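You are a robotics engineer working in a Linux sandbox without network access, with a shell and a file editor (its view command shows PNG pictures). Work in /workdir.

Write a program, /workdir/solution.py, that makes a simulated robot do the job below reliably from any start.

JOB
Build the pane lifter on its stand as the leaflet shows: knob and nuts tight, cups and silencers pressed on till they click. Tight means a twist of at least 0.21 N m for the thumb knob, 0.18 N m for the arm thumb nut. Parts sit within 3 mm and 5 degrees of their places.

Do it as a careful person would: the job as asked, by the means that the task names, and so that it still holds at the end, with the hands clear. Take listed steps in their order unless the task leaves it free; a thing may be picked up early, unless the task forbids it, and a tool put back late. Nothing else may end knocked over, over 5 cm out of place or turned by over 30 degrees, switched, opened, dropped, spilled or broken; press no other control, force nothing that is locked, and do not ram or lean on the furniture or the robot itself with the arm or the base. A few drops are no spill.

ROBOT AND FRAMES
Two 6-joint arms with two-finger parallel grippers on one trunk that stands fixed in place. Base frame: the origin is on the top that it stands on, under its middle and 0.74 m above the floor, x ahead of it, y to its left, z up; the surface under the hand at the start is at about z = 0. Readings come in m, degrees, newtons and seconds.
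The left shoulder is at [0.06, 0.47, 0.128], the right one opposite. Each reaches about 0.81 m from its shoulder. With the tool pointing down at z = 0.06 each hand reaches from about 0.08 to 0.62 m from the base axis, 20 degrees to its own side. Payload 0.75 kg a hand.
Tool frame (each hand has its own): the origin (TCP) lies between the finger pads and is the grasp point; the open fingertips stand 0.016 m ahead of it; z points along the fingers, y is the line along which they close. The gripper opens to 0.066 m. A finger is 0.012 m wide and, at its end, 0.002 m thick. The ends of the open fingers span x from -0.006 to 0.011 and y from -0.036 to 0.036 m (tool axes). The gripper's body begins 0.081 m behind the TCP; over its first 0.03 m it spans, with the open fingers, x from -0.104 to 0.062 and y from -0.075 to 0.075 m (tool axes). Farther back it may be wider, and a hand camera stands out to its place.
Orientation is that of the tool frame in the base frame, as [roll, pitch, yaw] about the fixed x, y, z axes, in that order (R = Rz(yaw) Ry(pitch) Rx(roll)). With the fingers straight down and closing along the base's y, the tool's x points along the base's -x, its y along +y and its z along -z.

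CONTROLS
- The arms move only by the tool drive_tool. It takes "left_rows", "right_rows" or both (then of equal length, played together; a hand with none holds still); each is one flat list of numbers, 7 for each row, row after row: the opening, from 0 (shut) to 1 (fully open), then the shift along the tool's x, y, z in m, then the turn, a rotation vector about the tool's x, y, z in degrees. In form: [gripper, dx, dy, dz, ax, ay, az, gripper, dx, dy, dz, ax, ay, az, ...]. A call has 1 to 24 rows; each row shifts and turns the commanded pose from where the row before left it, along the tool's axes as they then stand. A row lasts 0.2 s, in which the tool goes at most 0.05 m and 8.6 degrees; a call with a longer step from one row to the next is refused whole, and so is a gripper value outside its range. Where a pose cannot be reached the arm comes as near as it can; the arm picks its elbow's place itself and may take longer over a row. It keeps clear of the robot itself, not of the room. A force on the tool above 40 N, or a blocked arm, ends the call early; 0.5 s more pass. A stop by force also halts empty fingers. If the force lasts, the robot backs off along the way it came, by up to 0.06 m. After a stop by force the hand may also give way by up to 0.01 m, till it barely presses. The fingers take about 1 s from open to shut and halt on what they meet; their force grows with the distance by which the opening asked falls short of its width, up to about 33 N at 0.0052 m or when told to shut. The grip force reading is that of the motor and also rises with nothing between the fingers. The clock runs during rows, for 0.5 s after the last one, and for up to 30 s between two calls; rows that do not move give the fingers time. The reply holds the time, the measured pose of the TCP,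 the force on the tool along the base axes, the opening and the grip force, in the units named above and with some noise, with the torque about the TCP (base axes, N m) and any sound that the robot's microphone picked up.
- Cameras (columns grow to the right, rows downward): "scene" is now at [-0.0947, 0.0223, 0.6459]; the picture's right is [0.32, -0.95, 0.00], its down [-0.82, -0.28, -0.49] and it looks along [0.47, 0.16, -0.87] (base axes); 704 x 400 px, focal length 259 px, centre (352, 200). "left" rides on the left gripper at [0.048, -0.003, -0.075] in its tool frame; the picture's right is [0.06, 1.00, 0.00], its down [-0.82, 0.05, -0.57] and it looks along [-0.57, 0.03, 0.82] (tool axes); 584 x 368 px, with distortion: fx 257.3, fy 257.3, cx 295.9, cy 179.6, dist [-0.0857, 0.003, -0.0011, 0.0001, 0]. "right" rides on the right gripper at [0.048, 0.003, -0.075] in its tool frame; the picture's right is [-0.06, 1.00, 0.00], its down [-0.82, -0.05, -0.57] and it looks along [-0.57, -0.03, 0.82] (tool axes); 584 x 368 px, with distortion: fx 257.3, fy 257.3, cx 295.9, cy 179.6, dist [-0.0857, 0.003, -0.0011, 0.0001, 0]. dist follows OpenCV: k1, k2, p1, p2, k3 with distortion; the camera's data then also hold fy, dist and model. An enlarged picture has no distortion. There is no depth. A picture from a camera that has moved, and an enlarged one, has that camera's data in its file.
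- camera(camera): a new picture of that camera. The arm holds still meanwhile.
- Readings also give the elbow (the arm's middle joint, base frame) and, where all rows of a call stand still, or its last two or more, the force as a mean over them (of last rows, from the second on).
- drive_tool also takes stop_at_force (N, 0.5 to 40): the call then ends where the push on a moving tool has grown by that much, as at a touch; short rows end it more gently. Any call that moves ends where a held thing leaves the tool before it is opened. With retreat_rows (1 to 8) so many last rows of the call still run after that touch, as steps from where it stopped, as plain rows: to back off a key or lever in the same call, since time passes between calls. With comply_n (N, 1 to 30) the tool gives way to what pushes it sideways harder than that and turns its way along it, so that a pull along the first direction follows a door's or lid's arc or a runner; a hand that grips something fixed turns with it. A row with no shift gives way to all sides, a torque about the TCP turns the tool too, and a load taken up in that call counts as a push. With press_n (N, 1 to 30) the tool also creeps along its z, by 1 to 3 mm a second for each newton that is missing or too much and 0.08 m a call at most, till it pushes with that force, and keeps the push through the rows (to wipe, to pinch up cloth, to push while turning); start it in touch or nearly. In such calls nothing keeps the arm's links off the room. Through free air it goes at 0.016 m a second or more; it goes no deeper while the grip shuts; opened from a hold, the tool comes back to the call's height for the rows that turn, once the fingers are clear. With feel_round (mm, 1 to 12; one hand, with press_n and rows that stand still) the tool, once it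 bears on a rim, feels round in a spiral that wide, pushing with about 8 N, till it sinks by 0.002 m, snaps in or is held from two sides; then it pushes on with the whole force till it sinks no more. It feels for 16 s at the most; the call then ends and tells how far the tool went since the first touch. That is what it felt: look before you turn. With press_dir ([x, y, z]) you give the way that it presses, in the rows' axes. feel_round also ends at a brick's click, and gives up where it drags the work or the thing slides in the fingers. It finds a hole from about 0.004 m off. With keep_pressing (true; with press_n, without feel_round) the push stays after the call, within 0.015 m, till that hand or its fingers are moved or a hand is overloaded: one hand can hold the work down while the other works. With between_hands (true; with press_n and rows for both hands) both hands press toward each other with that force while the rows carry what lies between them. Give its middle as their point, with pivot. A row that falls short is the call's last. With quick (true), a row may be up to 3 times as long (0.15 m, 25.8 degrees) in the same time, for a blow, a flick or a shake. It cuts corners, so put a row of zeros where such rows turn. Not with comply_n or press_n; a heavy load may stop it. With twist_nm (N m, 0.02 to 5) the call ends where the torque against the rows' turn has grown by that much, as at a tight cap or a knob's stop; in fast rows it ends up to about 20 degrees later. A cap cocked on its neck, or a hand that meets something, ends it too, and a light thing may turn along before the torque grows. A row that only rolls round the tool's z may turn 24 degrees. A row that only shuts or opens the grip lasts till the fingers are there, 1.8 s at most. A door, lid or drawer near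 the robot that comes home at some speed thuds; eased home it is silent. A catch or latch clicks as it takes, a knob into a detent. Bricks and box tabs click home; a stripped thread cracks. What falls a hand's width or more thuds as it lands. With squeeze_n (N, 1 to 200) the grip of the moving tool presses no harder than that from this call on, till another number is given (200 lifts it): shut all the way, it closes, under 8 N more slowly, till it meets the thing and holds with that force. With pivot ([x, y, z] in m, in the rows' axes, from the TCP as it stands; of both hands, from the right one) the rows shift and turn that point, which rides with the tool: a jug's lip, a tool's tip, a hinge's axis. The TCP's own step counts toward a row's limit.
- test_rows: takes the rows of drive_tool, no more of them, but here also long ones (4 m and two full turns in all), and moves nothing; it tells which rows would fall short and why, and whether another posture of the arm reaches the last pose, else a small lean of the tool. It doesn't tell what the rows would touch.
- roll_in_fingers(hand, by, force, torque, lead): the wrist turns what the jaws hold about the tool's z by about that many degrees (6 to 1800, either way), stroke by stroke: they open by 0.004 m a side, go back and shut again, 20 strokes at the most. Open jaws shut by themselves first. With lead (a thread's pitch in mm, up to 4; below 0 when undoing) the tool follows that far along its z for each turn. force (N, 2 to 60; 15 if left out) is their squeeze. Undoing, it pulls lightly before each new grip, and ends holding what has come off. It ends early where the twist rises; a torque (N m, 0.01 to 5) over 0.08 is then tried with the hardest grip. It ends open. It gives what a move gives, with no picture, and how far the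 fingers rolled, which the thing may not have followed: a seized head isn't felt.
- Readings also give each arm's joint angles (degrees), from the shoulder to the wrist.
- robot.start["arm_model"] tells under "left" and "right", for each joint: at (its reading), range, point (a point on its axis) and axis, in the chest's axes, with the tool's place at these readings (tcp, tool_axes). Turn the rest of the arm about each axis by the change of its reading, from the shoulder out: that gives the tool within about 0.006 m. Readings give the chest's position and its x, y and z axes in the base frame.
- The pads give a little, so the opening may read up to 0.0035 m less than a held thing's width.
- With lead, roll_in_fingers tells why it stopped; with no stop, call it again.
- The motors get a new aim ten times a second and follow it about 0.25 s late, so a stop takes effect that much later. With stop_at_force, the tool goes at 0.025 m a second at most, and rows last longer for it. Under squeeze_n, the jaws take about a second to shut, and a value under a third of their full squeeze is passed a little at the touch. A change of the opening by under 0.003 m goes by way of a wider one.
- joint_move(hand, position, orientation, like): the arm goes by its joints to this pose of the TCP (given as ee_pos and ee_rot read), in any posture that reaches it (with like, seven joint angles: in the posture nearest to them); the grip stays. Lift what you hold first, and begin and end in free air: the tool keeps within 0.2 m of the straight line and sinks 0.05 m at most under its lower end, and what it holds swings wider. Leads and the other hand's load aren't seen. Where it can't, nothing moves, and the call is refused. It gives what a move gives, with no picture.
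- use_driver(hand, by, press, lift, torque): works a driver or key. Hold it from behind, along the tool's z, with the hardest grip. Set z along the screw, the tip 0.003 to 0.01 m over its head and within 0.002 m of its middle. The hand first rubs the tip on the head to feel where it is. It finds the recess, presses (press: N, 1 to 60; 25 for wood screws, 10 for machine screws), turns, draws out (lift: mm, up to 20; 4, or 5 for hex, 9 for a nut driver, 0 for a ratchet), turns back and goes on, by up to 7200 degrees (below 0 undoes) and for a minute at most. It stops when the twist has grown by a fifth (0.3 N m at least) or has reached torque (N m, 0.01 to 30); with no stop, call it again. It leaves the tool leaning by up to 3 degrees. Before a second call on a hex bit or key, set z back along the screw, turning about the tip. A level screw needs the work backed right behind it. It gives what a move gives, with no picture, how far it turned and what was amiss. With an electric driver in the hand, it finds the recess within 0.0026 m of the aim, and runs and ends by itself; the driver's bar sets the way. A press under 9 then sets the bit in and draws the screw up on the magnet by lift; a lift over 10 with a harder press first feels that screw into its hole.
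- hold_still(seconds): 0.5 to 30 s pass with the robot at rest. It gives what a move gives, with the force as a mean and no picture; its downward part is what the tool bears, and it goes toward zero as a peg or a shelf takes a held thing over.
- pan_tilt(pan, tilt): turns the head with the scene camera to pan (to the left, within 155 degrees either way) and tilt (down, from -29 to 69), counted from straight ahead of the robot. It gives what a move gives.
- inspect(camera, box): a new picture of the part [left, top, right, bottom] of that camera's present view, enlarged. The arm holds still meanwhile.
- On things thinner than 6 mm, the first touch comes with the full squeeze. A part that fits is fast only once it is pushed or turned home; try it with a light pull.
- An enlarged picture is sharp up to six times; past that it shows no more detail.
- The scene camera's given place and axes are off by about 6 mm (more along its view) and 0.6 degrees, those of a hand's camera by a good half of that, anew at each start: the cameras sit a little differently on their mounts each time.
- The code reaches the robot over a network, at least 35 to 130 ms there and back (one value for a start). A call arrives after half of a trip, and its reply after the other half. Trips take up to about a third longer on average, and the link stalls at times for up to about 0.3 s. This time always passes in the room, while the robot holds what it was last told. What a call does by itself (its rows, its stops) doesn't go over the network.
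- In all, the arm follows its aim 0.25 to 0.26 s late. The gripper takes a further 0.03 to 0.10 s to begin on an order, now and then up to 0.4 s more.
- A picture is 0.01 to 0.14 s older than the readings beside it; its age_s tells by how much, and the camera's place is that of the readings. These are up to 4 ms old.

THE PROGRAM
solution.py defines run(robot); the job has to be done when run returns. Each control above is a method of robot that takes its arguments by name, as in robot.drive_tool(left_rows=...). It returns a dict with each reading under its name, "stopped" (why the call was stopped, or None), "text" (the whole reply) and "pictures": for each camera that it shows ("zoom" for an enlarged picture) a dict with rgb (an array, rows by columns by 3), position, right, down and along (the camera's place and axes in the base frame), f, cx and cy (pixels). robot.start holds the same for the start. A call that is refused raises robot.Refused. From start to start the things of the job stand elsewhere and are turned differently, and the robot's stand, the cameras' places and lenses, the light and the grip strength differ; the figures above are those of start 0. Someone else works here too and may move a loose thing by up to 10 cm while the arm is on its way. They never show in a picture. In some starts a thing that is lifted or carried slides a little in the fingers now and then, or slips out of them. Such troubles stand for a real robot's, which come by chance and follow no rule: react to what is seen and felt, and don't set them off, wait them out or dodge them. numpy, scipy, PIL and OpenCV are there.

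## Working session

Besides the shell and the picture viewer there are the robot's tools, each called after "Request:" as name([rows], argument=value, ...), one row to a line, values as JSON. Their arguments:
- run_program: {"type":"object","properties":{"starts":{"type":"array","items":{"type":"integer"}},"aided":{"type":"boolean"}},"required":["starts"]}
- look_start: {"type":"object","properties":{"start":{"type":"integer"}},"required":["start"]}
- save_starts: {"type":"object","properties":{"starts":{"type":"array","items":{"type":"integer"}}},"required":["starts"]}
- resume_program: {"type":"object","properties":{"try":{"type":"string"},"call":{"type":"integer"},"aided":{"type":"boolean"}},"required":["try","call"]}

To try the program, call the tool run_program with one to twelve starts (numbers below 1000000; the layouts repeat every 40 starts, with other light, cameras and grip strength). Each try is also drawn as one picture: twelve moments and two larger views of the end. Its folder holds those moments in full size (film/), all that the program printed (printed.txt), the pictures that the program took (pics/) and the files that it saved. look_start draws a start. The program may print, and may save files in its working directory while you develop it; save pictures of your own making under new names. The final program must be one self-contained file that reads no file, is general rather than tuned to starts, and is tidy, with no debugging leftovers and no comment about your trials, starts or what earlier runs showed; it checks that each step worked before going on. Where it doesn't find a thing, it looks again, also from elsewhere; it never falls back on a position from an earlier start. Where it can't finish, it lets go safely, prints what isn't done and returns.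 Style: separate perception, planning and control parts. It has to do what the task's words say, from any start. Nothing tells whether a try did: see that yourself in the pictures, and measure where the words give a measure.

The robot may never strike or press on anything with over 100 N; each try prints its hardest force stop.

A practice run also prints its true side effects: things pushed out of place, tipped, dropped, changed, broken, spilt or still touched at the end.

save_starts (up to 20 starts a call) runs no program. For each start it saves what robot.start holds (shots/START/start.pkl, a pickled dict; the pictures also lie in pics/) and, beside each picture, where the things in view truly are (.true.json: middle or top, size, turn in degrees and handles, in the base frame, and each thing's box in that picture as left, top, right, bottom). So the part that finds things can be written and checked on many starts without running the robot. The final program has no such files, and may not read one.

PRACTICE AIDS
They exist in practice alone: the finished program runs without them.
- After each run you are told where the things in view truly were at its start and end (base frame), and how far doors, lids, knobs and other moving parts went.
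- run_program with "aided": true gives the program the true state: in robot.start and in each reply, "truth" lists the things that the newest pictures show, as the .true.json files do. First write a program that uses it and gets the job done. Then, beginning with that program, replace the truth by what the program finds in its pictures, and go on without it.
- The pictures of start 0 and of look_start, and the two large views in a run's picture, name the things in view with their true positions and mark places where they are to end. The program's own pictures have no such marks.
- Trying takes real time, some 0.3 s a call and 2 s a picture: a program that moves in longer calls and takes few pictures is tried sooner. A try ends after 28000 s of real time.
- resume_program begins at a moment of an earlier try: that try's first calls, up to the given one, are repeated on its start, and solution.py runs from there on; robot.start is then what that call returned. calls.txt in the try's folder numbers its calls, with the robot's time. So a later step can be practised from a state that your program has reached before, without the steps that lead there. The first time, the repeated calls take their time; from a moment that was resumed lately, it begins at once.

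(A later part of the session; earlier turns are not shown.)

```bash
cd /workdir; cat parts/e_plan.py
```

```text
# ======================================================================================
# Planning
# ======================================================================================

@dataclass(eq=False)
class Place:
    """Where a part belongs. Heights are counted up from its seat."""

    name: str
    kind: Kind
    base: "Place"                    # what bears the pegs or the port that it goes on
    local: np.ndarray
    entries: tuple = ()              # the heights at which it meets them
    thread: float = 0.0              # the height at which its thread begins
    twist: float = 0.0               # N m that make it tight
    clicks: bool = False
    body: Body = None                # the part that has been put there
    is_done: bool = False

    def seat(self):
        return self.base.pose() @ self.local

    def pose(self):
        return self.body.pose() if self.body else self.seat()

    def misfit(self, body):
        """How far a body lies beside the seat and above it, and by what angle it is turned from it."""
        pose = inverse(self.seat()) @ body.pose()
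        angle = max(tilt(pose), 0 if self.kind.is_round else abs(wrap(heading(pose), math.pi)))
        return np.hypot(*pose[:2, 3]), pose[2, 3], angle

    def is_filled(self):
        aside, height, angle = self.misfit(self.body)
        return aside < 2.5 * MM and abs(height) < 2.2 * MM and angle < 4.5 * DEGREE


def leaflet_order():
    """The stand, and the places in the order of the leaflet's steps."""
    def place(name, kind, base, x, z, *entries, **traits):
        local = flat(x * MM, 0, z * MM, 0 if kind.is_round else math.pi / 2)
        return Place(name, kind, base, local, tuple(entry * MM for entry in entries), **traits)

    sides = {"left": 1, "right": -1}
    stand = Place("stand", STAND, None, np.eye(4))
    beam = place("main beam", BEAM, stand, 0, 50, 45.5, 17)
    ejector = place("ejector", EJECTOR, stand, 0, 62, 33.5, 5)
    knob = place("thumb knob", KNOB, stand, 0, 84, 11.5, thread=8 * MM, twist=0.21)
    arms = [place(f"{side} cross arm", CROSS_ARM, beam, way * STUD, 12, 24, 4) for side, way in sides.items()]
    nuts = [place(f"{side} thumb nut", NUT, beam, way * STUD, 24, 11.4, thread=5.5 * MM, twist=0.18)
            for side, way in sides.items()]
    silencers = [place(f"{side} silencer", SILENCER, ejector, way * PORT, 12.8, 9.2, clicks=True)
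                 for side, way in sides.items()]
    posts = [(f"{end} {side}", arm, way * POST) for side, arm in zip(sides, arms) for end, way in (("far", -1), ("near", 1))]
    sleeves = [place(f"{name} sleeve", SLEEVE, arm, x, 15.7, 34.3) for name, arm, x in posts]
    cups = [place(f"{name} cup", CUP, arm, x, 40, 10, clicks=True) for name, arm, x in posts]
    return stand, [beam, ejector, knob, *arms, *nuts, *silencers, *sleeves, *cups]


def in_fingers(grip, pose):
    """A part's pose in the tool frame once the fingers have centred and squared it."""
    pose = pose @ grip.pose
    axes = about_y(math.atan2(pose[0, 2], pose[2, 2])) @ about_z(math.pi * (pose[1, 1] < 0))
    return frame(pose[:3, 3] * (1, 0, 1), axes) @ inverse(grip.pose)


def gripping(kind, grip, pose, yaw, lean):
    """The tool's pose at a part, with the fingertips clear of what the part lies on."""
    axes = downward(yaw, lean)
    tool = frame(apply(pose, grip.point) - axes @ (grip.pad, 0, FINGERTIP - grip.bite), axes)
    tips = apply(tool, [(-4 * MM, 0, FINGERTIP), (11 * MM, 0, FINGERTIP)])
    return shifted(tool, UP * max(apply(pose, kind.shape.corners)[:, 2].min() + 2.5 * MM - tips[:, 2].min(), 0))


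def cheapest(candidates, price):
    """Of candidates (least cost, choice), the (cost, choice) that is cheapest with its further price added."""
    best = (math.inf, None)
    for least, choice in sorted(candidates, key=lambda candidate: candidate[0]):
        if least >= best[0] - 0.03:
            break
        cost = least + price(choice)
        if cost < best[0]:
            best = (cost, choice)
    return best


class Space:
    """Points on everything that stands in the way."""

    FAR, LINK_RADIUS = 30 * MM, 40 * MM
    SHY = 26 * MM                    # the robot keeps the gripper's body so far from itself

    def __init__(self, world, without=None, planned=()):
        things = [(body.kind, body.pose()) for body in world.bodies if body is not without and body.state != "held"]
        things += [(place.kind, place.seat()) for place in planned if place.body is None]
        self.points = np.vstack([apply(pose, kind.skin) for kind, pose in things])
        self.high = self.points[self.points[:, 2] > 70 * MM]
        self.apart = self.points         # without what the part that is to be lifted already leans on
        if without:
            self.apart = self.points[without.kind.shape.gaps(apply(inverse(without.pose()), self.points)) > 7 * MM]
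        self.robot = np.vstack([apply(body.pose(), body.kind.skin) for body in world.things(state="robot")])

    def around(self, shape, pose):
        return shape.distance(apply(inverse(pose), self.points), self.FAR)

    def clearance(self, arm, joints, tool, opening, load=None):
        """The room around the hand and the forearm, and around a load given as (kind, pose in the tool frame)."""
        shoulder, _, elbow, wrist = arm.linkage.chain(joints)[1][:4]
        room = min(self.around(finger_shape(opening), tool), self.around(GRIPPER_BODY, tool),
                   apply(tool, GRIPPER_BODY.corners)[:, 2].min())
        room = min(room, GRIPPER_BODY.distance(apply(inverse(tool), self.robot), self.FAR + self.SHY) - self.SHY,
                   np.hypot(*(wrist - shoulder)[:2]) - 0.135)
        along = np.clip((self.high - wrist) @ (elbow - wrist) / arm.linkage.fore ** 2, 0, 0.8)
        gaps = np.linalg.norm(self.high - wrist - along[:, None] * (elbow - wrist), axis=1)
        room = min(room, gaps.min() - self.LINK_RADIUS)
        if load:
            shape, pose = load[0].shape, tool @ load[1]
            upper_arm = apply(inverse(pose), np.linspace(shoulder, elbow, 12))
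            room = min(room, shape.distance(apply(inverse(pose), self.apart), self.FAR),
                       shape.distance(upper_arm, 0.1) - self.LINK_RADIUS)
        return room


@dataclass
class Grasp:
    arm: Arm
    body: Body
    local: np.ndarray                # the tool's pose in the body's frame
    way: np.ndarray                  # the direction from which the hand comes


@dataclass
class Delivery:
    """Where a held part goes: into its place, spun about its axis, or else onto the table."""

    pose: np.ndarray
    place: Place = None
    spin: np.ndarray = None
    rest: str = "upright"
    spills: bool = False             # whether it has yet to fall into that rest
    offset: tuple = (0.0, 0.0)       # by so much it is aimed beside the place

    def goal(self, height):
        return shifted(self.place.seat() @ self.spin if self.place else self.pose, (*self.offset, height))


class Planner:
    """Chooses arms, grasps, places on the table and routes. Costs are in units of about one handover."""

    LEANS = np.radians([0, 15, -15, 30, -30, 45, -45])
    TURNS = np.radians(np.arange(0, 360, 15))
    HOVER = 45 * MM                  # the hand looks from so far above its goal
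    STROKE = 158 * DEGREE            # screwing turns the last joint from minus this to this
    RANKS = {"upright": 0, "lying": 4, "edge": 4.5, "inverted": 8}      # what it costs to stand a part up from each rest

    def __init__(self, world, places):
        self.world, self.places = world, places
        self.takers = {}             # place: what mounting its part costs at best, and with which arm
        self.failures = {}           # body: the tool axes with which grasping it has failed

    def joints(self, arm, tool, reserve=0.0):
        """The joint angles for a pose, or None unless they keep clear of the arm's limits."""
        joints = arm.joints_for(tool)
        if not arm.linkage.allows(joints, (3 + 3 * reserve) * DEGREE) or joints[4] < (12 + 8 * reserve) * DEGREE:
            return None
        return joints if joints[2] - arm.linkage.crank > (21 + 3 * reserve) * DEGREE else None

    def eased(self, arm, tool, most=12, reserve=0.0):
        """The pose, leaned about the fingertips by as few degrees as bring it within reach; else None."""
        tip = apply(tool, UP * FINGERTIP)
        axis = unit(np.cross(tip - arm.linkage.shoulder, UP))
        way = 1 if arm.linkage.stretch(tool) > 0.95 else -1 if tool[2, 2] > -0.9 else 0
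        for lean in way * np.arange(0, most + 0.1, 0.5) if way else (0,):
            pose = turned(tool, turn(axis * lean * DEGREE), tip)
            if arm.linkage.stretch(pose) < 1.01 and self.joints(arm, pose, reserve) is not None:
                return pose
        return None

    def near(self, arm, tool):
        """The pose, eased where it has to be."""
        pose = self.eased(arm, tool)
        return tool if pose is None else pose

    def carrying(self, arm, pose):
        """The tool's pose that puts the held part at a pose."""
        tool = self.near(arm, pose @ inverse(arm.held.local))
        return shifted(tool, (pose - tool @ arm.held.local)[:3, 3])

    def strain(self, arm, tool, care=1.0):
        """What a pose costs by its lean and, as far as care is needed, by the arm's stretch and the camera's slant."""
        lean = math.acos(max(min(-tool[2, 2], 1), -1)) / DEGREE
        slant = math.acos(max(min(-tool[2, :3] @ arm.mount[:3, 2], 1), -1)) / DEGREE
        stretch = arm.linkage.stretch(tool)
        if lean > 56 or stretch > 1.03:
            return math.inf
        return 0.3 * (lean / 30) ** 2 + care * (0.4 * (max(slant - 40, 0) / 25) ** 2 + (max(stretch - 0.93, 0) / 0.075) ** 2)

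    def crowding(self, arm, space, tools, opening, load, reserve):
        """What it costs to pass through poses by how tight they are. The load counts from the second on."""
        room = math.inf
        for index, tool in enumerate(tools):
            if tool is None:
                return math.inf
            room = min(room, space.clearance(arm, arm.joints_for(tool), tool, opening, load if index else None))
            if room < (1 + reserve) * MM:
                return math.inf
        return 1.2 * max(1 - room / (12 * MM), 0) ** 2

    def column(self, arm, tool, rises, reserve, way=UP, give=0):
        """Poses above one another. The lowest may be eased by `give` degrees, the higher ones by more."""
        return (self.eased(arm, shifted(tool, way * rise), give + rise / (6 * MM), reserve) for rise in rises)

    # Taking a part ---------------------------------------------------------------------

    def grasps(self, body):
        """All poses of the tool in which the fingers close level across the body."""
        kind, pose = body.kind, body.pose()
        if kind.is_round and abs(pose[2, 2]) > math.cos(25 * DEGREE):
            yaws = [yaw for yaw in self.TURNS if abs(about_z(yaw)[:, 1] @ pose[:3, 2]) < 0.1]
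        else:
            along = pose[:3, 2 if kind.is_round else 0]
            yaws = math.atan2(along[1], along[0]) + np.array([0, math.pi])
        return [gripping(kind, body.grip, pose, yaw, lean) for yaw in yaws for lean in self.LEANS]

    def take(self, body, onward, planned=(), reserve=1):
        """The cheapest (cost, Grasp) for a body, given what it costs to go on with it: onward(arm, body, held)."""
        space, candidates = Space(self.world, body, planned), []
        for tool in self.grasps(body):
            local = inverse(body.pose()) @ tool
            held = in_fingers(body.grip, inverse(local))
            repeats = sum(np.trace(axes.T @ tool[:3, :3]) > 2.75 for axes in self.failures.get(body, []))
            for arm in self.world.arms.values():
                cost = self.strain(arm, tool) + 0.7 * repeats
                if cost < math.inf:
                    candidates.append((cost + onward(arm, body, held), Grasp(arm, body, local, UP)))
                    if tool[2, 2] > -0.9:
                        slanted = unit(UP / 4 - tool[:3, 2])
                        candidates.append((candidates[-1][0] + 0.5, Grasp(arm, body, local, slanted)))

        return cheapest(candidates, lambda grasp: self.tightness(grasp, space, reserve))

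    def tightness(self, grasp, space, reserve):
        """What a grasp costs by how little room the hand has on its way down and up."""
        kind, tool, held = grasp.body.kind, grasp.body.pose() @ grasp.local, inverse(grasp.local)
        if GRIPPER_BODY.distance(apply(held, kind.skin), Space.FAR) < 6 * MM:
            return math.inf
        tools = self.column(grasp.arm, tool, (0, 0.012, 0.028, self.HOVER, 0.07), reserve, grasp.way, 1 - reserve)
        is_on_pegs = grasp.body.pose()[2, 3] > 45 * MM
        return self.crowding(grasp.arm, space, tools, grasp.body.grip.opening, None if is_on_pegs else (kind, held), reserve)

    def way_out(self, grasp):
        """The direction in which to lift a part: as the hand came, and away from an arm's base that it would rub on."""
        skin = apply(grasp.body.pose(), grasp.body.kind.skin)
        outward = np.vstack([skin - base.pose()[:3, 3] for base in self.world.things(ARM_BASE)]) * (1, 1, 0)
        nearest = min(outward, key=np.linalg.norm)
        return grasp.way + 0.35 * unit(nearest) if np.linalg.norm(nearest) < 0.122 else grasp.way

    def is_clear(self, grasp):
        return self.tightness(grasp, Space(self.world, grasp.body), reserve=0) < math.inf

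    def fetch(self, place, bodies, aside=False):
        """The best Grasp of one of the bodies for a place, or to set one aside; None if there is none."""
        known = {}

        def onward(arm, body, held):
            key = (arm, body.rest, *np.round(12 * held[:3, 2]))
            if key not in known:
                known[key] = self.deliver(arm, place, body.grip, held, aside, reserve=1)[0]
            return known[key]

        def preference(cost, grasp):
            spans = [np.linalg.norm(grasp.body.middle() - arm.linkage.shoulder) for arm in self.world.arms.values()]
            return cost - 0.2 * max(spans) + 2 * max(1.25 - grasp.body.score, 0)

        for reserve in (1, 0.3):
            options = [option for option in (self.take(body, onward, reserve=reserve) for body in bodies) if option[1]]
            if options:
                return min(options, key=lambda option: preference(*option))[1]
        return None

    def is_in_the_way(self, body):
        """Whether the parts mounted before it would leave the hand too little room to take a body."""
        last = max(index for index, place in enumerate(self.places) if place.kind is body.kind)
        gaps = [cKDTree(apply(place.seat(), place.kind.skin)).query(apply(body.pose(), body.kind.skin))[0].min()
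                for place in self.places[:last] if place.body is None]
        if not 8 * MM < min(gaps, default=1) < 0.13:
            return min(gaps, default=1) <= 8 * MM
        later = self.take(body, lambda *_: 0, self.places[:last])[0]
        return later > 0.7 and later > self.take(body, lambda *_: 0)[0] + 0.3

    # Bringing it somewhere -------------------------------------------------------------

    def deliver(self, arm, place, grip, held, aside=False, reserve=0):
        """The cheapest (cost, Delivery) for a part that the arm holds so."""
        if aside:
            return self.setting_down(arm, place.kind, grip, held, None, reserve)
        direct = self.mounting(arm, place, held, reserve)
        if direct[0] < 1:
            return direct
        further, taker = self.taker(place)
        cost, delivery = self.setting_down(arm, place.kind, grip, held, taker, reserve)
        return (cost + further, delivery) if cost + further + 0.3 * (1 - reserve) < direct[0] else direct

    def mounting(self, arm, place, held, reserve):
        space, seat, candidates = Space(self.world), place.seat(), []
        if -held[2, 2] < math.cos((10 if place.twist else 38 if place.clicks else 56) * DEGREE):
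            return math.inf, None
        out = seat[:3, 3] - arm.linkage.shoulder
        for angle in self.TURNS if place.kind.is_round else (0, math.pi):
            spin = flat(0, 0, 0, angle)
            tool = seat @ spin @ inverse(held)
            cost = self.strain(arm, shifted(tool, UP * place.entries[0]), care=2)
            if place.twist:          # the first stroke should be a whole one
                roll = wrap(math.atan2(out[1], out[0]) + math.pi - heading(tool))
                cost += max(abs(roll + self.STROKE) - 10 * DEGREE, 0) / (60 * DEGREE)
            else:                    # the camera should see what bears the part
                cost += 0.08 * (1 - tool[:2, 0] @ unit(place.base.pose()[:2, 3] - seat[:2, 3]))
            candidates.append((cost, Delivery(seat @ spin, place, spin)))

        def price(delivery):
            rises = (0, place.entries[0] / 2, place.entries[0], place.entries[0] + 0.03)
            tools = list(self.column(arm, delivery.pose @ inverse(held), rises, reserve, give=5 - reserve))
            if any(tool is None for tool in tools):
                return math.inf
            bent = np.linalg.norm(difference(delivery.pose @ inverse(held), tools[2])[3:]) / DEGREE
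            if bent > (6 if place.twist else 1.6) - reserve:
                return math.inf
            return 0.1 * bent + self.crowding(arm, space, tools, place.kind.grip().opening, None, reserve) / 3

        return cheapest(candidates, price)

    def screwing(self, arm, place, yaw):
        """The tool's pose at a part that is on its thread."""
        return self.near(arm, gripping(place.kind, place.kind.grip(), shifted(place.seat(), UP * place.thread / 3), yaw, 0))

    def taker(self, place):
        """What it costs at best to mount a part, and the arm that can do so."""
        if place not in self.takers:
            grip = place.kind.grip()
            holds = [in_fingers(grip, inverse(gripping(place.kind, grip, np.eye(4), 0, lean))) for lean in self.LEANS[:5]]
            self.takers[place] = min(((min(self.mounting(arm, place, held, 1)[0] for held in holds), arm)
                                      for arm in self.world.arms.values()), key=lambda option: option[0])
        return self.takers[place]

    def free_spots(self, arm, kind, taker, space):
        """Spots on the table with their costs and distances from the arm's shoulder, the cheapest first."""
        spots = np.mgrid[0.08:0.52:0.02, -0.4:0.41:0.02].reshape(2, -1).T
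        room = cKDTree(space.points[:, :2]).query(spots)[0] - kind.span / 2
        own, other = (np.linalg.norm(spots - one.linkage.shoulder[:2], axis=1) for one in (arm, taker or arm))
        costs = np.maximum(1 - room / 0.06, 0) ** 2 + 0.3 * own + 10 * np.maximum(other - 0.52, 0)
        costs += 10 * np.maximum(0.28 - np.minimum(own, other), 0)
        return [(spots[index], costs[index], own[index]) for index in np.argsort(costs)
                if room[index] > 0.02 and other[index] < 0.66]

    def setting_down(self, arm, kind, grip, held, taker, reserve):
        """The cheapest way onto the table, as upright as can be: for an arm that takes it again, or else aside."""
        space = Space(self.world, planned=() if taker else self.places)
        spots, candidates = self.free_spots(arm, kind, taker, space), []
        ways = [(*way, False) for way in kind.rests.items()] + ([(*grip.spill, True)] if grip.spill else [])
        ways += [(rest, pose @ flat(0, 0, 0, math.pi), spills) for rest, pose, spills in ways[1:]]
        for rest, resting, spills in ways:
            tool = resting @ inverse(held)
            if tool[2, 2] > -math.cos(56 * DEGREE) or (abs(tool[2, 1]) > 0.2 and not spills):
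                continue
            reach = 0.57 + arm.linkage.hand * np.hypot(*tool[:2, 2])
            for spot, cost, _ in [entry for entry in spots if entry[2] < reach][:30]:
                for yaw in self.TURNS[::2]:
                    pose = flat(*spot, 0, yaw) @ resting
                    strain = self.strain(arm, pose @ inverse(held), care=0.2)
                    candidates.append((1 + self.RANKS[rest] + cost + strain, Delivery(pose, rest=rest, spills=spills)))

        def price(delivery):
            tools = self.column(arm, delivery.pose @ inverse(held), (0, 0, 0.02, self.HOVER), reserve)
            cost = self.crowding(arm, space, tools, grip.opening, (kind, held), reserve)
            if cost < math.inf and not reserve and kind.is_round and delivery.rest in ("lying", "edge"):
                cost += min(1.5, self.righting(taker or arm, kind, delivery.pose, space),
                            self.righting(arm, kind, delivery.pose, space) + 0.7)
            return cost

        return cheapest(candidates, price)

    def righting(self, arm, kind, pose, space):
        """What it costs to take a round part that lies so from its top end, as the hand must to stand it up."""
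        yaw, grip = math.atan2(pose[1, 2], pose[0, 2]), kind.grip()
        tools = [gripping(kind, grip, pose, yaw + spin, lean * DEGREE) for spin, lean in ((0, -45), (math.pi, 45))]
        return min(self.crowding(arm, space, self.column(arm, tool, (0, 0.07), 1.5), grip.opening, None, 1) for tool in tools)

    # Moving through free air -----------------------------------------------------------

    def at_radius(self, arm, tool, least, most):
        """The pose shifted toward or away from the arm's shoulder till it lies within these distances of it."""
        out = (tool[:3, 3] - arm.linkage.shoulder) * (1, 1, 0)
        return shifted(tool, unit(out) * np.clip(np.linalg.norm(out), least, most) - out)

    def within_reach(self, arm, tool):
        """The joint angles for a pose, or for the nearest that the arm reaches on the way to an easy one."""
        nearer = self.at_radius(arm, tool, 0.36, 0.36)
        upright = frame(nearer[:3, 3], turn(np.cross(tool[:3, 2], -UP)) @ tool[:3, :3])
        for easy in (nearer, upright):
            step = difference(tool, easy)
            for share in np.linspace(0, 1, int(np.linalg.norm(step * (1, 1, 1, 0.2, 0.2, 0.2)) / 0.005) + 1):
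                pose = self.eased(arm, tool @ nudge(step * share))
                if pose is not None:
                    return arm.joints_for(pose)
        return None

    def line(self, arm, start, end):
        """Joint angles along the straight line between two poses."""
        step = difference(start, end)
        count = math.ceil(max(np.linalg.norm(step[:3]) / 0.02, np.linalg.norm(step[3:]) / (7 * DEGREE), 1e-6))
        return [self.within_reach(arm, start @ nudge(step * (index + 1) / count)) for index in range(count)]

    def route(self, arm, goal):
        """The legs of the lowest clear route to a pose: up, across and down. None if there is none."""
        space, start = Space(self.world), arm.tool()
        load = arm.held and (arm.held.kind, arm.held.local)
        lowest = max(start[2, 3], goal[2, 3]) if np.linalg.norm(start[:3, 3] - goal[:3, 3]) < 0.15 else 0.08
        heights = [lowest] + [height for height in (0.12, 0.16, 0.19, 0.22, 0.26, 0.31) if height > lowest]
        best = (3 * MM, None)
        for height in heights:
            for radii in ((0, 1), (0.3, 0.46), (0.34, 0.36)):
                tops = [shifted(pose, UP * max(height - pose[2, 3], 0)) for pose in (start, goal)]
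                across = self.crossing(arm, tops, radii, height)
                if across is None:
                    continue
                room = math.inf
                for joints in across[::-1]:
                    room = min(room, space.clearance(arm, joints, arm.tool(joints), round(arm.width, 3), load))
                    if room <= best[0]:
                        break
                legs = [self.line(arm, start, tops[0]), across, self.line(arm, tops[1], goal)]
                if room > best[0] and all(joints is not None for leg in legs for joints in leg):
                    best = (room, [leg for leg in legs if len(leg) > 1 or leg is legs[2]])
                if best[0] > 18 * MM:
                    return best[1]
        return best[1]

    def crossing(self, arm, ends, radii, height):
        """Joint angles from one pose to the other, by the joints, no lower than a height and between two radii."""
        stations = [ends[0], *(self.at_radius(arm, end, *radii) for end in ends), ends[1]]
        stations = [self.within_reach(arm, station) for station in stations]
        if any(station is None for station in stations):
            return None
        path = stations[:1]
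        for start, end in zip(stations, stations[1:]):
            change = difference(arm.tool(start), arm.tool(end))
            count = math.ceil(max(np.linalg.norm(change[:3]) / 0.033, np.abs(end - start).max() / (7 * DEGREE)))
            for share in (np.arange(count) + 1) / max(count, 1):
                tool = arm.tool(start + share * (end - start))
                path.append(self.within_reach(arm, shifted(tool, UP * max(height - tool[2, 3], 0))))
        return None if any(joints is None for joints in path) else path

    def parking(self, arm):
        return frame(arm.linkage.shoulder * (1, 1, 0) + (0.26, 0, 0.3), downward(0))

    def viewpoint(self, arm, point, roll, distance=0.23):
        """A pose with a clear view of a point, the hand rolled by an angle from its usual stance, or None."""
        out = point - arm.linkage.shoulder
        space = Space(self.world)
        for lean in np.radians([0, 20] if np.hypot(*out[:2]) < 0.45 else [20, 0]):
            axes = downward(math.atan2(out[1], out[0]), lean) @ about_z(roll)
            joints = self.within_reach(arm, frame(point - axes @ (arm.mount[:3, 3] + (-distance / 3, 0, distance)), axes))
            if joints is not None and space.clearance(arm, joints, arm.tool(joints), FULL_OPENING) > 25 * MM:
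                return arm.tool(joints)
        return None
```

```bash
cd /workdir; cat parts/b_models.py
```

```text
# ======================================================================================
# Models of the parts, the furniture and the gripper (mm, z up from the underside)
# ======================================================================================

@dataclass
class Grip:
    """How the fingers hold a part: they close along the y axis of a frame on it."""

    pose: np.ndarray
    bite: float                      # how far the fingertips go past that frame
    width: float                     # what the opening reads then
    opening: float                   # how wide they open to pass the part
    pad: float                       # where along the tool's x the pads hold it
    spill: tuple = None              # a rest, and a pose from which the part falls into it when it is let go

    @property
    def point(self):
        return self.pose[:3, 3]

    def scatter(self, shift, spin):
        """The covariance of a part that may shift (mm) and turn (degrees) along the grip's axes."""
        return adjoint(self.pose) @ scatter(np.array(shift), np.array(spin)) @ adjoint(self.pose).T


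@dataclass(eq=False)
class Kind:
    name: str
    shape: Shape
    colour: str
    painted: int                     # so many of the shape's first solids have that colour
    shade: tuple = (-9.0, 9.0)       # range of its brightness, as a logarithm of the table's
    count: int = 0                   # so many belong to the lifter
    is_round: bool = False
    weight: float = 0.0              # in newtons, where it matters

    def __post_init__(self):
        self.rests, self.grips = {"upright": np.eye(4)}, {}
        self.middle = np.mean([solid.middle for solid in self.shape.solids[:self.painted]], axis=0)
        self.radius = np.linalg.norm(self.shape.corners - self.middle, axis=1).max()
        self.span = 2 * self.shape.corners[:, 1].max()
        self.skin = self.shape.skin(5 * MM if self.count else max(6 * MM, self.radius / 11))
        inside = np.vstack([solid.middle + 0.6 * (solid.skin(self.radius / 3) - solid.middle)
                            for solid in self.shape.solids[:self.painted]])
        self.core = inside[::len(inside) // 60 + 1]

    def on_table(self, degrees):
        """The pose in which it touches the table at the origin, tipped over by an angle."""
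        pose = frame(axes=turn(np.radians((0, degrees, 0) if self.is_round else (degrees, 0, 0))))
        foot = apply(pose, self.middle) * (1, 1, 0) + UP * apply(pose, self.shape.corners)[:, 2].min()
        return shifted(pose, -foot)

    def may_rest(self, **angles):
        self.rests.update({name: self.on_table(degrees) for name, degrees in angles.items()})
        return self

    def held(self, rest, height, bite, width, pad=3.5, spill=None):
        """Adds the grip for a rest, at a height above the table. The upright one serves for rests that have none."""
        opening = round(self.span if rest == "upright" else width * MM, 3) + FINGER_GAP
        pose = inverse(self.rests[rest]) @ frame(UP * height * MM)
        spill = spill and (spill[0], self.on_table(spill[1]))
        self.grips[rest] = Grip(pose, bite * MM, width * MM, opening, pad * MM, spill)
        return self

    def grip(self, rest="upright"):
        return self.grips.get(rest, self.grips["upright"])


def stand_shape():
    shape = Shape().box(-59.8, 59.8, -74.8, 74.8, 0, 6.9)
    shape.outline([(-54, -40.6, 6.9), (-39.3, -40.6, 6.9), (-39.3, 40.6, 6.9), (-54, 40.6, 6.9)])
    shape.cone(0, 0, 6.9, 34, 20, rims=(0, 0), sides=0).cone(0, 0, 34, 49.4, 34)
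    shape.cone(0, 0, 49.4, 95.5, 3.6, rims=(0, 0))
    for side in (-1, 1):
        shape.cone(0, 22 * side, 49.4, 64, 2.4, rims=(0, 0))
        for end in (-1, 1):
            shape.ring(47.4 * end, 62.5 * side, 8.3, 4.8).ring(47.4 * end, 62.5 * side, 8.3, 2)
    return shape


def beam_shape():
    shape = Shape().box(-117.8, 117.8, -16, 16, 0, 11.7).ring(0, 0, 11.7, 4.45)
    for end in (-1, 1):
        shape.ring(22 * end, 0, 11.7, 2.9).cone(STUD * end, 0, 11.7, 36, 2.7, rims=(0, 4), sides=3)
        for near, far in ((78, 84.5), (111.4, 117.8)):
            shape.box(near * end, far * end, -16, 16, 11.7, 15.3, foot=False)
    return shape


def ejector_shape():
    shape = Shape().box(-52.9, 52.9, -15.9, 15.9, 0, 22).ring(0, 0, 22, 4.4)
    for end in (-1, 1):
        shape.ring(22.1 * end, 0, 22, 2.95).ring(PORT * end, 0, 22, 4.17)
    return shape


def cross_arm_shape():
    shape = Shape().box(-72.9, 72.9, -12, 12, 0, 11.5).ring(0, 0, 11.5, 3.3, weight=3)
    for end in (-1, 1):
        shape.cone(POST * end, 0, 11.5, 14.8, 8.9, sides=0).cone(POST * end, 0, 14.8, 50, 3.85, rims=(0, 1))
    return shape


def thumb_shape(radius, height, hub, neck, bore):
    shape = Shape().cone(0, 0, neck, height, radius).cone(0, 0, 0, neck, hub, rims=(1, 0))
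    return shape.ring(0, 0, height, bore).ring(0, 0, 0, bore)


def silencer_shape():
    shape = Shape().cone(0, 0, 9.2, 30, 7.9, rims=(1, 0)).cone(0, 0, 0, 9.2, 3.9, rims=(1, 0))
    return shape.cone(0, 0, 30, 31, 7.9, 6.9, rims=(1, 0), sides=0)


def sleeve_shape():
    return Shape().cone(0, 0, 0, 24, 8.85).ring(0, 0, 24, 4.4).ring(0, 0, 0, 4.4)


def cup_shape():
    shape = Shape().cone(0, 0, 19.5, 29.5, 10.4, 19.8, rims=(0, 0))
    shape.cone(0, 0, 29.5, 31, 19.8, rims=(0, 1), sides=0)
    shape.cone(0, 0, 14.6, 19.5, 14.2, 10.4, rims=(1, 0)).cone(0, 0, 12, 14.6, 10.4, 14.2, rims=(0, 0))
    return shape.cone(0, 0, 0, 12, 9.9, rims=(1, 0)).ring(0, 0, 0, 4.2)


def leaflet_shape():
    """A sheet that leans back from its foot on the y axis, cut in strips so that each has a height of its own."""
    shape = Shape().outline([(0, -210, 0), (0, 210, 0), (135, 210, 265), (135, -210, 265)])
    for low in np.arange(8) / 8:
        shape.hull([(135 * s + x, y, 265 * s) for s in (low, low + 1 / 8) for y in (-210, 210) for x in (0, 6)])
    return shape.hull([(135, y, z) for y in (-200, 200) for z in (0, 255)] + [(195, y, 0) for y in (-200, 200)])


@lru_cache(maxsize=32)
def finger_shape(width):
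    """Both fingers in the tool frame; each section is (z, x from, x to, y from, y to), y counted from the opening."""
    sections = [(15, -0.4, 9.3, 0, 2), (-25, -15.5, 17.4, 4.2, 19.3), (-47, -25, 28, 6.5, 27), (-81, -27, 28, 8, 28)]
    shape, half = Shape(), width / MM / 2
    for side in (-1, 1):
        for pair in zip(sections, sections[1:]):
            shape.hull([(x, side * (half + y), z) for z, *span in pair for x in span[:2] for y in span[2:]])
        shape.line((9.3, side * half, 15), (-0.4, side * half, 15))
        shape.line((-0.4, side * half, 15), (-22.7, side * (half + 6.3), -45))
        shape.line((9.3, side * (half + 2), 15), (17.4, side * (half + 19.3), -25))
    return shape


STUD, PORT, POST = 97.8, 41.2, 60.0      # mm from the middle: the beam's studs, the ejector's ports, an arm's posts
BLACK, METAL, WHITE = (-9.0, -0.75), (-0.9, 0.5), (-0.3, 9.0)
FINGERTIP = 15 * MM                      # the fingertips stand so far ahead of the TCP
FINGER_GAP = 12 * MM                     # by so much the fingers open wider than a part
FULL_OPENING = 66 * MM

STAND = Kind("stand", stand_shape(), "neutral", 1, BLACK)
LEAFLET = Kind("leaflet", leaflet_shape(), "neutral", 8, WHITE)
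HOLDER = Kind("holder", Shape().box(-45, 45, -15, 15, 0, 12), "neutral", 1, BLACK)
BEAM = Kind("main beam", beam_shape(), "neutral", 1, METAL, count=1, weight=1.5)
EJECTOR = Kind("ejector", ejector_shape(), "blue", 1, count=1, weight=1.0)
CROSS_ARM = Kind("cross arm", cross_arm_shape(), "red", 1, count=2, weight=0.7)
KNOB = Kind("thumb knob", thumb_shape(15.8, 19, 10, 7.6, 4.1), "neutral", 1, BLACK, count=1, is_round=True)
NUT = Kind("thumb nut", thumb_shape(13, 16, 9, 6.9, 3.25), "neutral", 1, METAL, count=2, is_round=True)
SILENCER = Kind("silencer", silencer_shape(), "neutral", 1, WHITE, count=2, is_round=True)
SLEEVE = Kind("sleeve", sleeve_shape(), "yellow", 1, count=4, is_round=True)
CUP = Kind("suction cup", cup_shape(), "neutral", 4, BLACK, count=4, is_round=True)

BEAM.may_rest(lying=90).held("upright", 6, 3.5, 32).held("lying", 25, 4, 12, spill=("upright", 50))
EJECTOR.may_rest(lying=90).held("upright", 10, 4, 32).held("lying", 25, 4, 22, spill=("upright", 42))
CROSS_ARM.may_rest(lying=90).held("upright", 8, 2, 24).held("lying", 18, 3, 12, spill=("upright", 40))
KNOB.may_rest(lying=52, edge=90, inverted=180).held("upright", 12, 3, 30.5, pad=1.5)
NUT.may_rest(lying=60, edge=90, inverted=180).held("upright", 11, 3, 24.5, pad=1.5)
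SILENCER.may_rest(lying=90, inverted=180).held("upright", 17, 3, 15.5)
SLEEVE.may_rest(lying=90).held("upright", 12, 3, 17)
CUP.may_rest(lying=71, inverted=180).held("upright", 30, 20, 34.5).held("inverted", 26, 2, 19.5, spill=("lying", 110))
KINDS = (STAND, HOLDER, BEAM, EJECTOR, CROSS_ARM, KNOB, NUT, SILENCER, SLEEVE, CUP)

GRIPPER_BODY = (Shape().box(-28, 28, -75, 75, -106, -81).box(38, 62, -11, 11, -92, -70).box(28, 50, -11, 11, -106, -85)
                .box(-104, -28, -28, 28, -150, -102).box(-32, 28, -28, 28, -215, -106))
POLE = Kind("pole", Shape().cone(0, 0, 0, 16, 54).cone(0, 0, 16, 60, 42).hull(
    [(x + dx, dy, z) for x, z in ((0, 60), (-230, 400)) for dx in (-30, 30) for dy in (-30, 30)]), "neutral", 3)
ARM_BASE = Kind("arm base", Shape().cone(0, 0, 0, 20, 108).cone(0, 0, 20, 82, 72).cone(0, 0, 82, 165, 58)
                .box(-200, -60, -52, 52, 0, 62), "neutral", 4)


class Linkage:
    """The kinematics of one arm: waist, shoulder, elbow and a wrist whose three axes meet in a point."""

    MASSES = np.array([0.8, 0.3, 0.5, 0.7])      # upper arm, elbow, forearm and hand, in kg

    def __init__(self, model, chest):
        real = [0, 1, 3, 4, 5, 6]
        points = np.array(model["point"])[real] + chest
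        self.shoulder = points[1]
        self.upper = np.linalg.norm(points[2] - points[1])
        self.fore = np.linalg.norm(points[4] - points[2])
        self.hand = np.linalg.norm(np.add(model["tcp"], chest) - points[4])
        upper = points[2] - points[1]
        self.crank = math.atan2(np.cross(UP, upper) @ model["axis"][1], upper[2]) - math.radians(model["at"][1])
        mirror = np.sign(model["axis"][0][2])
        self.signs = np.array([mirror, 1, 1, mirror, 1, mirror])
        self.low, self.high = np.radians(model["range"])[real].T

    def from_readings(self, degrees):
        return np.radians(np.delete(degrees, 2)) * self.signs

    def refined(self, joints, pose):
        """The joint angles that agree best with rounded readings of themselves and of the tool's pose."""
        tool, points, axes = self.chain(joints)
        weights = np.r_[np.ones(3) / (0.06 * MM), np.ones(3) / (0.03 * DEGREE)]
        slopes = weights[:, None] * (adjoint(inverse(tool)) @ np.r_[np.cross(points, axes).T, axes.T])
        stiffness = slopes.T @ slopes + np.eye(6) / (0.03 * DEGREE) ** 2
        return joints + np.linalg.solve(stiffness, slopes.T @ (weights * difference(tool, pose)))

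    def to_readings(self, joints):
        return np.insert(np.degrees(joints * self.signs), 2, 0.0).tolist()

    def chain(self, joints):
        """The tool's pose, and a point on each joint's axis with that axis."""
        waist = about_z(joints[0])
        elbow = self.shoulder + self.upper * waist @ about_y(joints[1] + self.crank)[:, 2]
        forearm = waist @ about_y(joints[1] + joints[2])
        wrist = elbow + self.fore * forearm[:, 2]
        hand = forearm @ about_z(joints[3]) @ about_y(joints[4])
        points = np.array([self.shoulder, self.shoulder, elbow, wrist, wrist, wrist])
        axes = np.array([UP, waist[:, 1], waist[:, 1], forearm[:, 2], hand[:, 1], hand[:, 2]])
        return frame(wrist + self.hand * hand[:, 2], hand @ about_z(joints[5])), points, axes

    def forward(self, joints):
        return self.chain(joints)[0]

    def stretch(self, pose):
        """How far the wrist lies from the shoulder, as a share of the arm's length."""
        return np.linalg.norm(pose[:3, 3] - self.hand * pose[:3, 2] - self.shoulder) / (self.upper + self.fore)

    def inverse(self, pose):
        """The joint angles for a pose of the tool, elbow up, or None where it lies out of reach."""
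        x, y, z = pose[:3, 3] - self.hand * pose[:3, 2] - self.shoulder
        span = math.hypot(x, y, z)
        cosine = (span ** 2 - self.upper ** 2 - self.fore ** 2) / (2 * self.upper * self.fore)
        if abs(cosine) >= 1:
            return None
        bend = math.acos(cosine)
        upper = math.acos(z / span) - math.atan2(self.fore * math.sin(bend), self.upper + self.fore * cosine)
        waist = math.atan2(y, x)
        rest = (about_z(waist) @ about_y(upper + bend)).T @ pose[:3, :3]
        return np.array([waist, upper - self.crank, bend + self.crank, math.atan2(rest[1, 2], rest[0, 2]),
                         math.acos(np.clip(rest[2, 2], -1, 1)), math.atan2(rest[2, 1], -rest[2, 0])])

    def allows(self, joints, margin=0.0):
        return joints is not None and np.all(joints > self.low + margin) and np.all(joints < self.high - margin)

    def weight(self, joints):
        """The torque of the arm's own weight about each joint."""
        pose, points, axes = self.chain(joints)
        shoulder, elbow, wrist = points[0], points[2], points[3]
        places = np.array([(shoulder + elbow) / 2, (2 * elbow + wrist) / 3, (elbow + 4 * wrist) / 5,
                           (wrist + pose[:3, 3]) / 2])
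        borne = np.array([[1, 1, 1, 1]] * 2 + [[0, 1, 1, 1]] + [[0, 0, 0, 1]] * 3) * self.MASSES
        lever = borne @ places - borne.sum(1)[:, None] * points
        return 9.81 * (lever[:, 0] * axes[:, 1] - lever[:, 1] * axes[:, 0])

    def pushing(self, joints, force):
        """The torque about each joint that pushes the tool down with a force."""
        pose, points, axes = self.chain(joints)
        return force * (np.cross(pose[:3, 3] - points, -UP) * axes).sum(1)
```

```bash
cd /workdir; cat parts/d_world.py
```

```text
# ======================================================================================
# Perception: where everything is
# ======================================================================================

class Node:
    """A frame whose pose on its parent is known only roughly. The unknowns are shifts and turns along the parent's axes."""

    size = 6

    def __init__(self, parent, local):
        self.parent, self.local = parent, local

    def pose(self):
        return self.local if self.parent is None else self.parent.pose() @ self.local

    def twists(self):
        """How the frame moves, in the base frame, with each of its unknowns."""
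        return adjoint(self.pose()) @ adjoint(frame(axes=self.local[:3, :3].T))

    def spread(self, covariance):
        """The covariance of the unknowns for one that is given in the frame's own axes."""
        axes = adjoint(frame(axes=self.local[:3, :3]))
        return axes @ covariance @ axes.T

    def correct(self, step):
        self.local = frame(self.local[:3, 3] + step[:3], turn(step[3:]) @ self.local[:3, :3])


class Joints(Node):
    """An arm's joints: each truly stands off its reading by an offset, and gives way under the arm's weight."""

    size = 12

    def __init__(self, parent, linkage, readings):
        super().__init__(parent, None)
        self.linkage, self.errors = linkage, np.zeros(12)
        self.set(readings)

    def set(self, readings):
        self.readings, self.load = readings, self.linkage.weight(readings)
        self.correct(0)

    def spread(self, covariance):
        return covariance

    def hidden(self, load):
        return self.errors[:6] + self.errors[6:] * load

    def correct(self, step):
        self.errors += step
        self.local, self.points, self.axes = self.linkage.chain(self.readings + self.hidden(self.load))

    def twists(self):
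        twists = adjoint(self.parent.pose()) @ np.r_[np.cross(self.points, self.axes).T, self.axes.T]
        return np.c_[twists, twists * self.load]


class Body(Node):
    """A thing. Its state is loose, held, mounted, fixed or robot."""

    def __init__(self, kind, parent, local, state, rest="upright"):
        super().__init__(parent, local)
        self.kind, self.state, self.rest = kind, state, rest
        self.score = self.detail = 0.0      # how well it was recognised, and in how many pixels to the metre

    def middle(self):
        return apply(self.pose(), self.kind.middle)

    @property
    def grip(self):
        return self.kind.grip(self.rest)


class Estimate:
    """An extended Kalman filter over the unknowns of all nodes."""

    MODEL_ERROR = scatter(0.15, 0.15)

    def __init__(self):
        self.priors, self.spans, self.covariance = {}, {}, np.zeros((0, 0))

    def add(self, node, covariance):
        count = len(self.covariance)
        self.priors[node], self.spans[node] = covariance, slice(count, count + node.size)
        self.covariance = np.pad(self.covariance, (0, node.size))
        self.loosen(node, covariance)
        return node

    def remove(self, node):
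        span, start = self.spans.pop(node), 0
        del self.priors[node]
        self.covariance = np.delete(np.delete(self.covariance, span, 0), span, 1)
        for other in self.spans:
            self.spans[other], start = slice(start, start + other.size), start + other.size

    def loosen(self, node, covariance, keep=1.0):
        span = self.spans[node]
        self.covariance[span] *= keep
        self.covariance[:, span] *= keep
        self.covariance[span, span] += node.spread(covariance)

    def restart(self):
        """Keeps the present values, but with the first uncertainty."""
        for node, covariance in self.priors.items():
            self.loosen(node, covariance, keep=0.0)

    def expect(self, body, camera):
        """The body's pose as the camera should see it, its covariance, and its slopes by the unknowns."""
        slopes = np.zeros((6, len(self.covariance)))
        for node, sign in ((body, 1), (camera, -1)):
            while node is not None:
                slopes[:, self.spans[node]] += sign * node.twists()
                node = node.parent
        slopes = adjoint(inverse(body.pose())) @ slopes
        return inverse(camera.pose()) @ body.pose(), slopes @ self.covariance @ slopes.T + self.MODEL_ERROR, slopes

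    def update(self, body, camera, match):
        expected, covariance, slopes = self.expect(body, camera)
        prior = np.linalg.inv(covariance)
        after = np.linalg.inv(prior + match.information)
        gain = self.covariance @ slopes.T @ prior
        step = gain @ after @ (match.pull + match.information @ difference(expected, match.pose))
        goal = expected @ nudge(slopes @ step)
        for _ in range(2):
            for node, span in self.spans.items():
                node.correct(step[span])
            step = gain @ difference(inverse(camera.pose()) @ body.pose(), goal)
        self.covariance -= gain @ (covariance - after) @ gain.T
        self.covariance = (self.covariance + self.covariance.T) / 2


class Arm:
    """What is known of one arm. Joint angles are always those that the robot reads."""

    SWAY = scatter(0.35, 0.12)      # what the model of the joints leaves unexplained in any one posture

    def __init__(self, side, start, estimate):
        self.side, self.estimate = side, estimate
        self.linkage = Linkage(start["arm_model"][side], np.array(start["chest position"]))
        tool = self.read_pose(start)
        self.mount = inverse(tool) @ camera_pose(start["pictures"][side])
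        self.width = start[side + "_gripper_width"]
        self.held = None
        self.pictured = self.linkage.inverse(tool)
        errors = np.diag(np.radians([1.2, 1.2, 1, 3.3, 2.2, 2.8, 0, 0.1, 0.1, 0.15, 0.3, 0]) ** 2)
        self.base = estimate.add(Node(None, np.eye(4)), scatter(4, 0.3, self.linkage.shoulder))
        self.joints = estimate.add(Joints(self.base, self.linkage, self.pictured), errors)
        self.sway = estimate.add(Node(self.joints, np.eye(4)), self.SWAY)
        self.camera = estimate.add(Node(self.sway, self.mount), scatter(3, 0.4))
        self.fingers = estimate.add(Node(self.sway, np.eye(4)), scatter(0.8, 0.2))

    def read_pose(self, reply):
        axes = Rotation.from_euler("xyz", reply[self.side + "_ee_rot"], degrees=True).as_matrix()
        return frame(reply[self.side + "_ee_pos"], axes)

    def take(self, reply):
        joints = self.linkage.from_readings(reply[self.side + "_joint angles"])
        self.joints.set(self.linkage.refined(joints, self.read_pose(reply)))
        self.width = reply[self.side + "_gripper_width"]

    def aim(self, given_pose):
        """Makes ready for a picture of the hand's camera."""
        joints = self.linkage.inverse(given_pose @ inverse(self.mount))
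        if joints is not None and np.abs(joints - self.joints.readings).max() < 90 * DEGREE:
            self.joints.set(joints)
        keep = 0.95 * math.exp(-np.linalg.norm(self.joints.readings - self.pictured) / 0.6)
        self.estimate.loosen(self.sway, (1 - keep ** 2) * self.SWAY, keep)
        self.sway.local = nudge(keep * difference(np.eye(4), self.sway.local))
        self.pictured = self.joints.readings

    @property
    def readings(self):
        return self.joints.readings

    def finger_shape(self):
        return finger_shape(round(self.width, 4))

    def tool(self, joints=None):
        """Where the fingers truly are, now or at other joint angles."""
        if joints is None:
            return self.fingers.pose()
        true = joints + self.joints.hidden(self.linkage.weight(joints))
        return self.base.local @ self.linkage.forward(true) @ self.sway.local @ self.fingers.local

    def joints_for(self, tool):
        """The joint angles that put the fingers at a pose, or None."""
        true = self.linkage.inverse(inverse(self.base.local) @ tool @ inverse(self.sway.local @ self.fingers.local))
        return None if true is None else true - self.joints.hidden(self.linkage.weight(true))


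class World:
    """The arms, the cameras and the things, as all pictures so far show them."""

    GOOD, VERY_GOOD = 0.5, 0.65      # the least share of a thing's edges that a picture has to show; more at first
    ON_TABLE = ((60, 60, 0.1), (0.1, 0.1, 15))

    def __init__(self, start):
        self.estimate = Estimate()
        self.arms = {side: Arm(side, start, self.estimate) for side in ("left", "right")}
        self.head = self.estimate.add(Node(None, np.eye(4)), scatter(0.5, 0.05))
        self.scene = self.estimate.add(Node(self.head, np.eye(4)), scatter(np.array([6, 6, 10]), 0.7))
        self.bodies, self.history = [], []
        self.origin = self.add(Body(POLE, None, np.eye(4), "robot"), np.zeros((6, 6)))
        for arm in self.arms.values():
            self.add(Body(ARM_BASE, None, flat(*arm.linkage.shoulder[:2]), "robot"), np.zeros((6, 6)))
        self.anchor()

    def anchor(self):
        """Takes in that, however a hand is turned, its fingers lie within some millimetres of where they are read."""
        information = np.diag([1, 1, 1, 0, 0, 0]) / (7 * MM) ** 2
        for arm in self.arms.values():
            readings, side = arm.readings, np.sign(arm.linkage.shoulder[1])
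            for x, y in ((0.2, 0.2), (0.45, 0.35), (0.3, 0.0)):
                pose = frame((x, y * side, 0.05), downward(0))
                arm.joints.set(arm.linkage.inverse(pose))
                self.estimate.update(arm.fingers, self.origin, Match(pose, information))
            arm.joints.set(readings)

    def add(self, body, covariance):
        self.bodies.append(body)
        return self.estimate.add(body, covariance)

    def forget(self, body):
        for child in [other for other in self.bodies if other.parent is body]:
            self.forget(child)
        for arm in self.arms.values():
            arm.held = None if arm.held is body else arm.held
        self.bodies.remove(body)
        self.estimate.remove(body)

    def move(self, body, parent, local, state, covariance):
        """Puts a body on another parent; what was known of its place no longer counts."""
        body.parent, body.local, body.state = parent, local, state
        self.estimate.loosen(body, covariance, keep=0.0)
        for arm in self.arms.values():
            arm.held = body if parent is arm.fingers else None if arm.held is body else arm.held

    def unsettle(self, body):
        """Allows that a loose thing has been pushed a little, or lies askew."""
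        self.estimate.loosen(body, scatter(4, 7, body.kind.middle))
        body.detail = 0.0

    def let_slide(self, body, spread):
        """Allows that a held part has slid and swung a little between the fingers."""
        self.estimate.loosen(body, spread ** 2 * body.grip.scatter((1.5, 0.1, 1.5), (0.3, 1 if body.kind.is_round else 3, 0.1)))

    def refind(self, view, arm):
        """Seeks a held part that has swung or slid far between the fingers."""
        body, point = arm.held, apply(arm.held.local, arm.held.grip.point)
        to_camera = inverse(self.aim(view.given_pose, arm).pose()) @ arm.tool()
        matcher = Matcher(view, body.kind.shape, self.screens(arm, [body]))
        covariance = body.grip.scatter((4, 0.3, 3), (0.8, 4, 0.4))
        slides = [0] if body.kind.is_round else [0, -16 * MM, 16 * MM]
        poses = [to_camera @ turned(shifted(body.local, body.local[:3, 0] * slide), about_y(swing * DEGREE), point)
                 for slide in slides for swing in range(-36, 37, 9)]
        for kept in (5, 2, 1):
            matches = sorted(filter(None, (matcher.fit(pose, covariance) for pose in poses)), key=lambda one: -one.quality)
            poses, best = [match.pose for match in matches[:kept]], next(iter(matches), None)
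        if self.is_shown(matcher, body.kind, best):
            self.move(body, arm.fingers, inverse(to_camera) @ best.pose, "held", covariance / 4)

    def things(self, kind=None, state=None):
        return [body for body in self.bodies if kind in (None, body.kind) and state in (None, body.state)]

    def is_complete(self):
        return all(len(self.things(kind)) >= kind.count for kind in KINDS)

    def within_reach(self, point):
        spans = [np.linalg.norm(point[:2] - arm.linkage.shoulder[:2]) for arm in self.arms.values()]
        return min(spans) < 0.74 and point[0] > -0.2

    def aim(self, given_pose, arm):
        """The camera node for a picture of an arm's camera, or of the scene camera."""
        if arm is not None:
            arm.aim(given_pose)
            return arm.camera
        self.head.local = given_pose
        self.estimate.loosen(self.head, self.estimate.priors[self.head], keep=0.0)
        return self.scene

    def screens(self, arm, without=()):
        """What may hide anything from the camera of an arm, or from the scene camera, as (shape, pose, margin)."""
        to_camera = inverse((arm.camera if arm else self.scene).pose())
        screens = [(arm.finger_shape(), to_camera @ arm.tool(), 0.8 * MM)] if arm else []
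        return screens + [(body.kind.shape, to_camera @ body.pose(), 1.0 * MM if body.state == "held" else -0.4 * MM)
                          for body in self.bodies if body not in without]

    def observe(self, view, arm=None):
        """Corrects the estimate by a picture. Returns the match of each body that it shows."""
        camera = self.aim(view.given_pose, arm)
        found = {}
        if arm and arm.held is None and arm.width > 25 * MM:
            match = Matcher(view, arm.finger_shape()).fit(*self.estimate.expect(arm.fingers, camera)[:2])
            if match and match.quality > 0.6:
                self.estimate.update(arm.fingers, camera, match)
                found[arm.fingers] = match
        if arm and self.history is not None:
            self.lock_on(view, arm)
        for body in self.in_sight(view, arm, camera):
            matcher = Matcher(view, body.kind.shape, self.screens(arm, [body]))
            expected, covariance, _ = self.estimate.expect(body, camera)
            match = matcher.fit(expected, covariance)
            if self.is_shown(matcher, body.kind, match):
                found[body] = match if arm else match.bearing()
                self.estimate.update(body, camera, found[body])
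            elif body.state == "loose" and self.is_gone(matcher, body.kind, match, expected, covariance):
                self.forget(body)
        if self.history is not None:
            self.history.append((view.given_pose, arm, arm and arm.readings, found))
        return found

    def lock_on(self, view, arm):
        """Lays all things on a picture at once, for as long as the hand's camera is known only roughly."""
        bodies = self.in_sight(view, arm, arm.camera)
        if len(bodies) < 2:
            return
        group = Group([(body.kind.shape, inverse(bodies[0].pose()) @ body.pose()) for body in bodies])
        matcher = Matcher(view, group, self.screens(arm, bodies))
        match = matcher.fit(*self.estimate.expect(bodies[0], arm.camera)[:2])
        if match and match.quality > 0.3:
            self.estimate.update(bodies[0], arm.camera, Match(match.pose, np.linalg.inv(scatter(3, 1))))

    def in_sight(self, view, arm, camera):
        """The bodies that are worth a fit, those that fill most of the picture first."""
        to_camera, sizes = inverse(camera.pose()), {}
        for body in self.bodies:
            points = apply(to_camera @ body.pose(), body.kind.core)
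            size = body.kind.radius * view.focal / np.linalg.norm(points.mean(0)) * view.contains(points).mean()
            if body.state == "held":
                size = 1000 * (arm is not None and body is arm.held)
            if body.state != "robot" and body.kind is not LEAFLET and size > 7:
                sizes[body] = size
        return sorted(sizes, key=lambda body: -sizes[body])

    def is_shown(self, matcher, kind, match):
        if match is None or match.quality < (self.GOOD if self.history is None else self.VERY_GOOD):
            return False
        share = matcher.share(matcher.view.colours[kind.colour], match.pose, kind.core)
        return share is None or share > (0.4 if match.quality < 0.7 else 0.1)

    def is_gone(self, matcher, kind, match, expected, covariance):
        """Whether the picture plainly shows bare table where a thing should be."""
        large = kind.radius * matcher.view.focal > 11 * np.linalg.norm(expected[:3, 3])
        known = np.trace(covariance[:2, :2]) < (kind.radius / 2) ** 2
        bare = (matcher.share(matcher.view.table, expected, kind.core) or 0) > 0.8
        return large and known and bare and match is not None and match.quality < 0.3

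    def discover(self, view, arm=None, kinds=KINDS):
        """Adds the things that an observed picture newly shows, and names anew the small ones that it shows better."""
        camera = arm.camera if arm else self.scene

        def detail(point):
            return view.focal / np.linalg.norm(point - camera.pose()[:3, 3])

        def is_closer(body):
            return (body.kind.is_round or body.rest != "upright") and detail(body.middle()) > 1.25 * body.detail

        doubtful = [body for body in self.things(state="loose") if body.score < Finder.SURE or is_closer(body)]
        finder = Finder(view, camera.pose(), self.screens(arm, doubtful))
        kinds = [kind for kind in kinds if kind.count or not self.things(kind)]
        for sighting in filter(None, [finder.find_leaflet()] if kinds == [LEAFLET] else finder.find(kinds, self.within_reach)):
            kind, body = sighting.kind, None
            middle = apply(sighting.pose, kind.middle)
            rivals = [other for other in doubtful if other in self.bodies and sighting.covers(other)]
            if any(other.score > sighting.score and not is_closer(other) for other in rivals):
                continue
            for other in rivals:
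                if (other.kind, other.rest) == (kind, sighting.rest) and np.linalg.norm(other.middle() - middle) < 7 * MM:
                    body = other
                else:
                    self.forget(other)
            if body is None:
                body = Body(kind, None, sighting.pose, "loose" if kind.count else "fixed", sighting.rest)
                self.add(body, table_scatter(kind.rests[body.rest], *self.ON_TABLE))
                match = sighting.match if arm else sighting.match.bearing()
                self.estimate.update(body, camera, match)
                if self.history is not None:
                    self.history[-1][3][body] = match
            body.score, body.detail = sighting.score, detail(middle)

    def settle(self):
        """Goes through the first pictures again, now that the arms' large errors are known."""
        for _ in range(2):
            self.estimate.restart()
            self.anchor()
            for given_pose, arm, readings, found in self.history:
                if arm:
                    arm.joints.set(readings)
                camera = self.aim(given_pose, arm)
                for body, match in found.items():
                    if body in self.estimate.spans:
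                        self.estimate.update(body, camera, match)
        self.history = None
```

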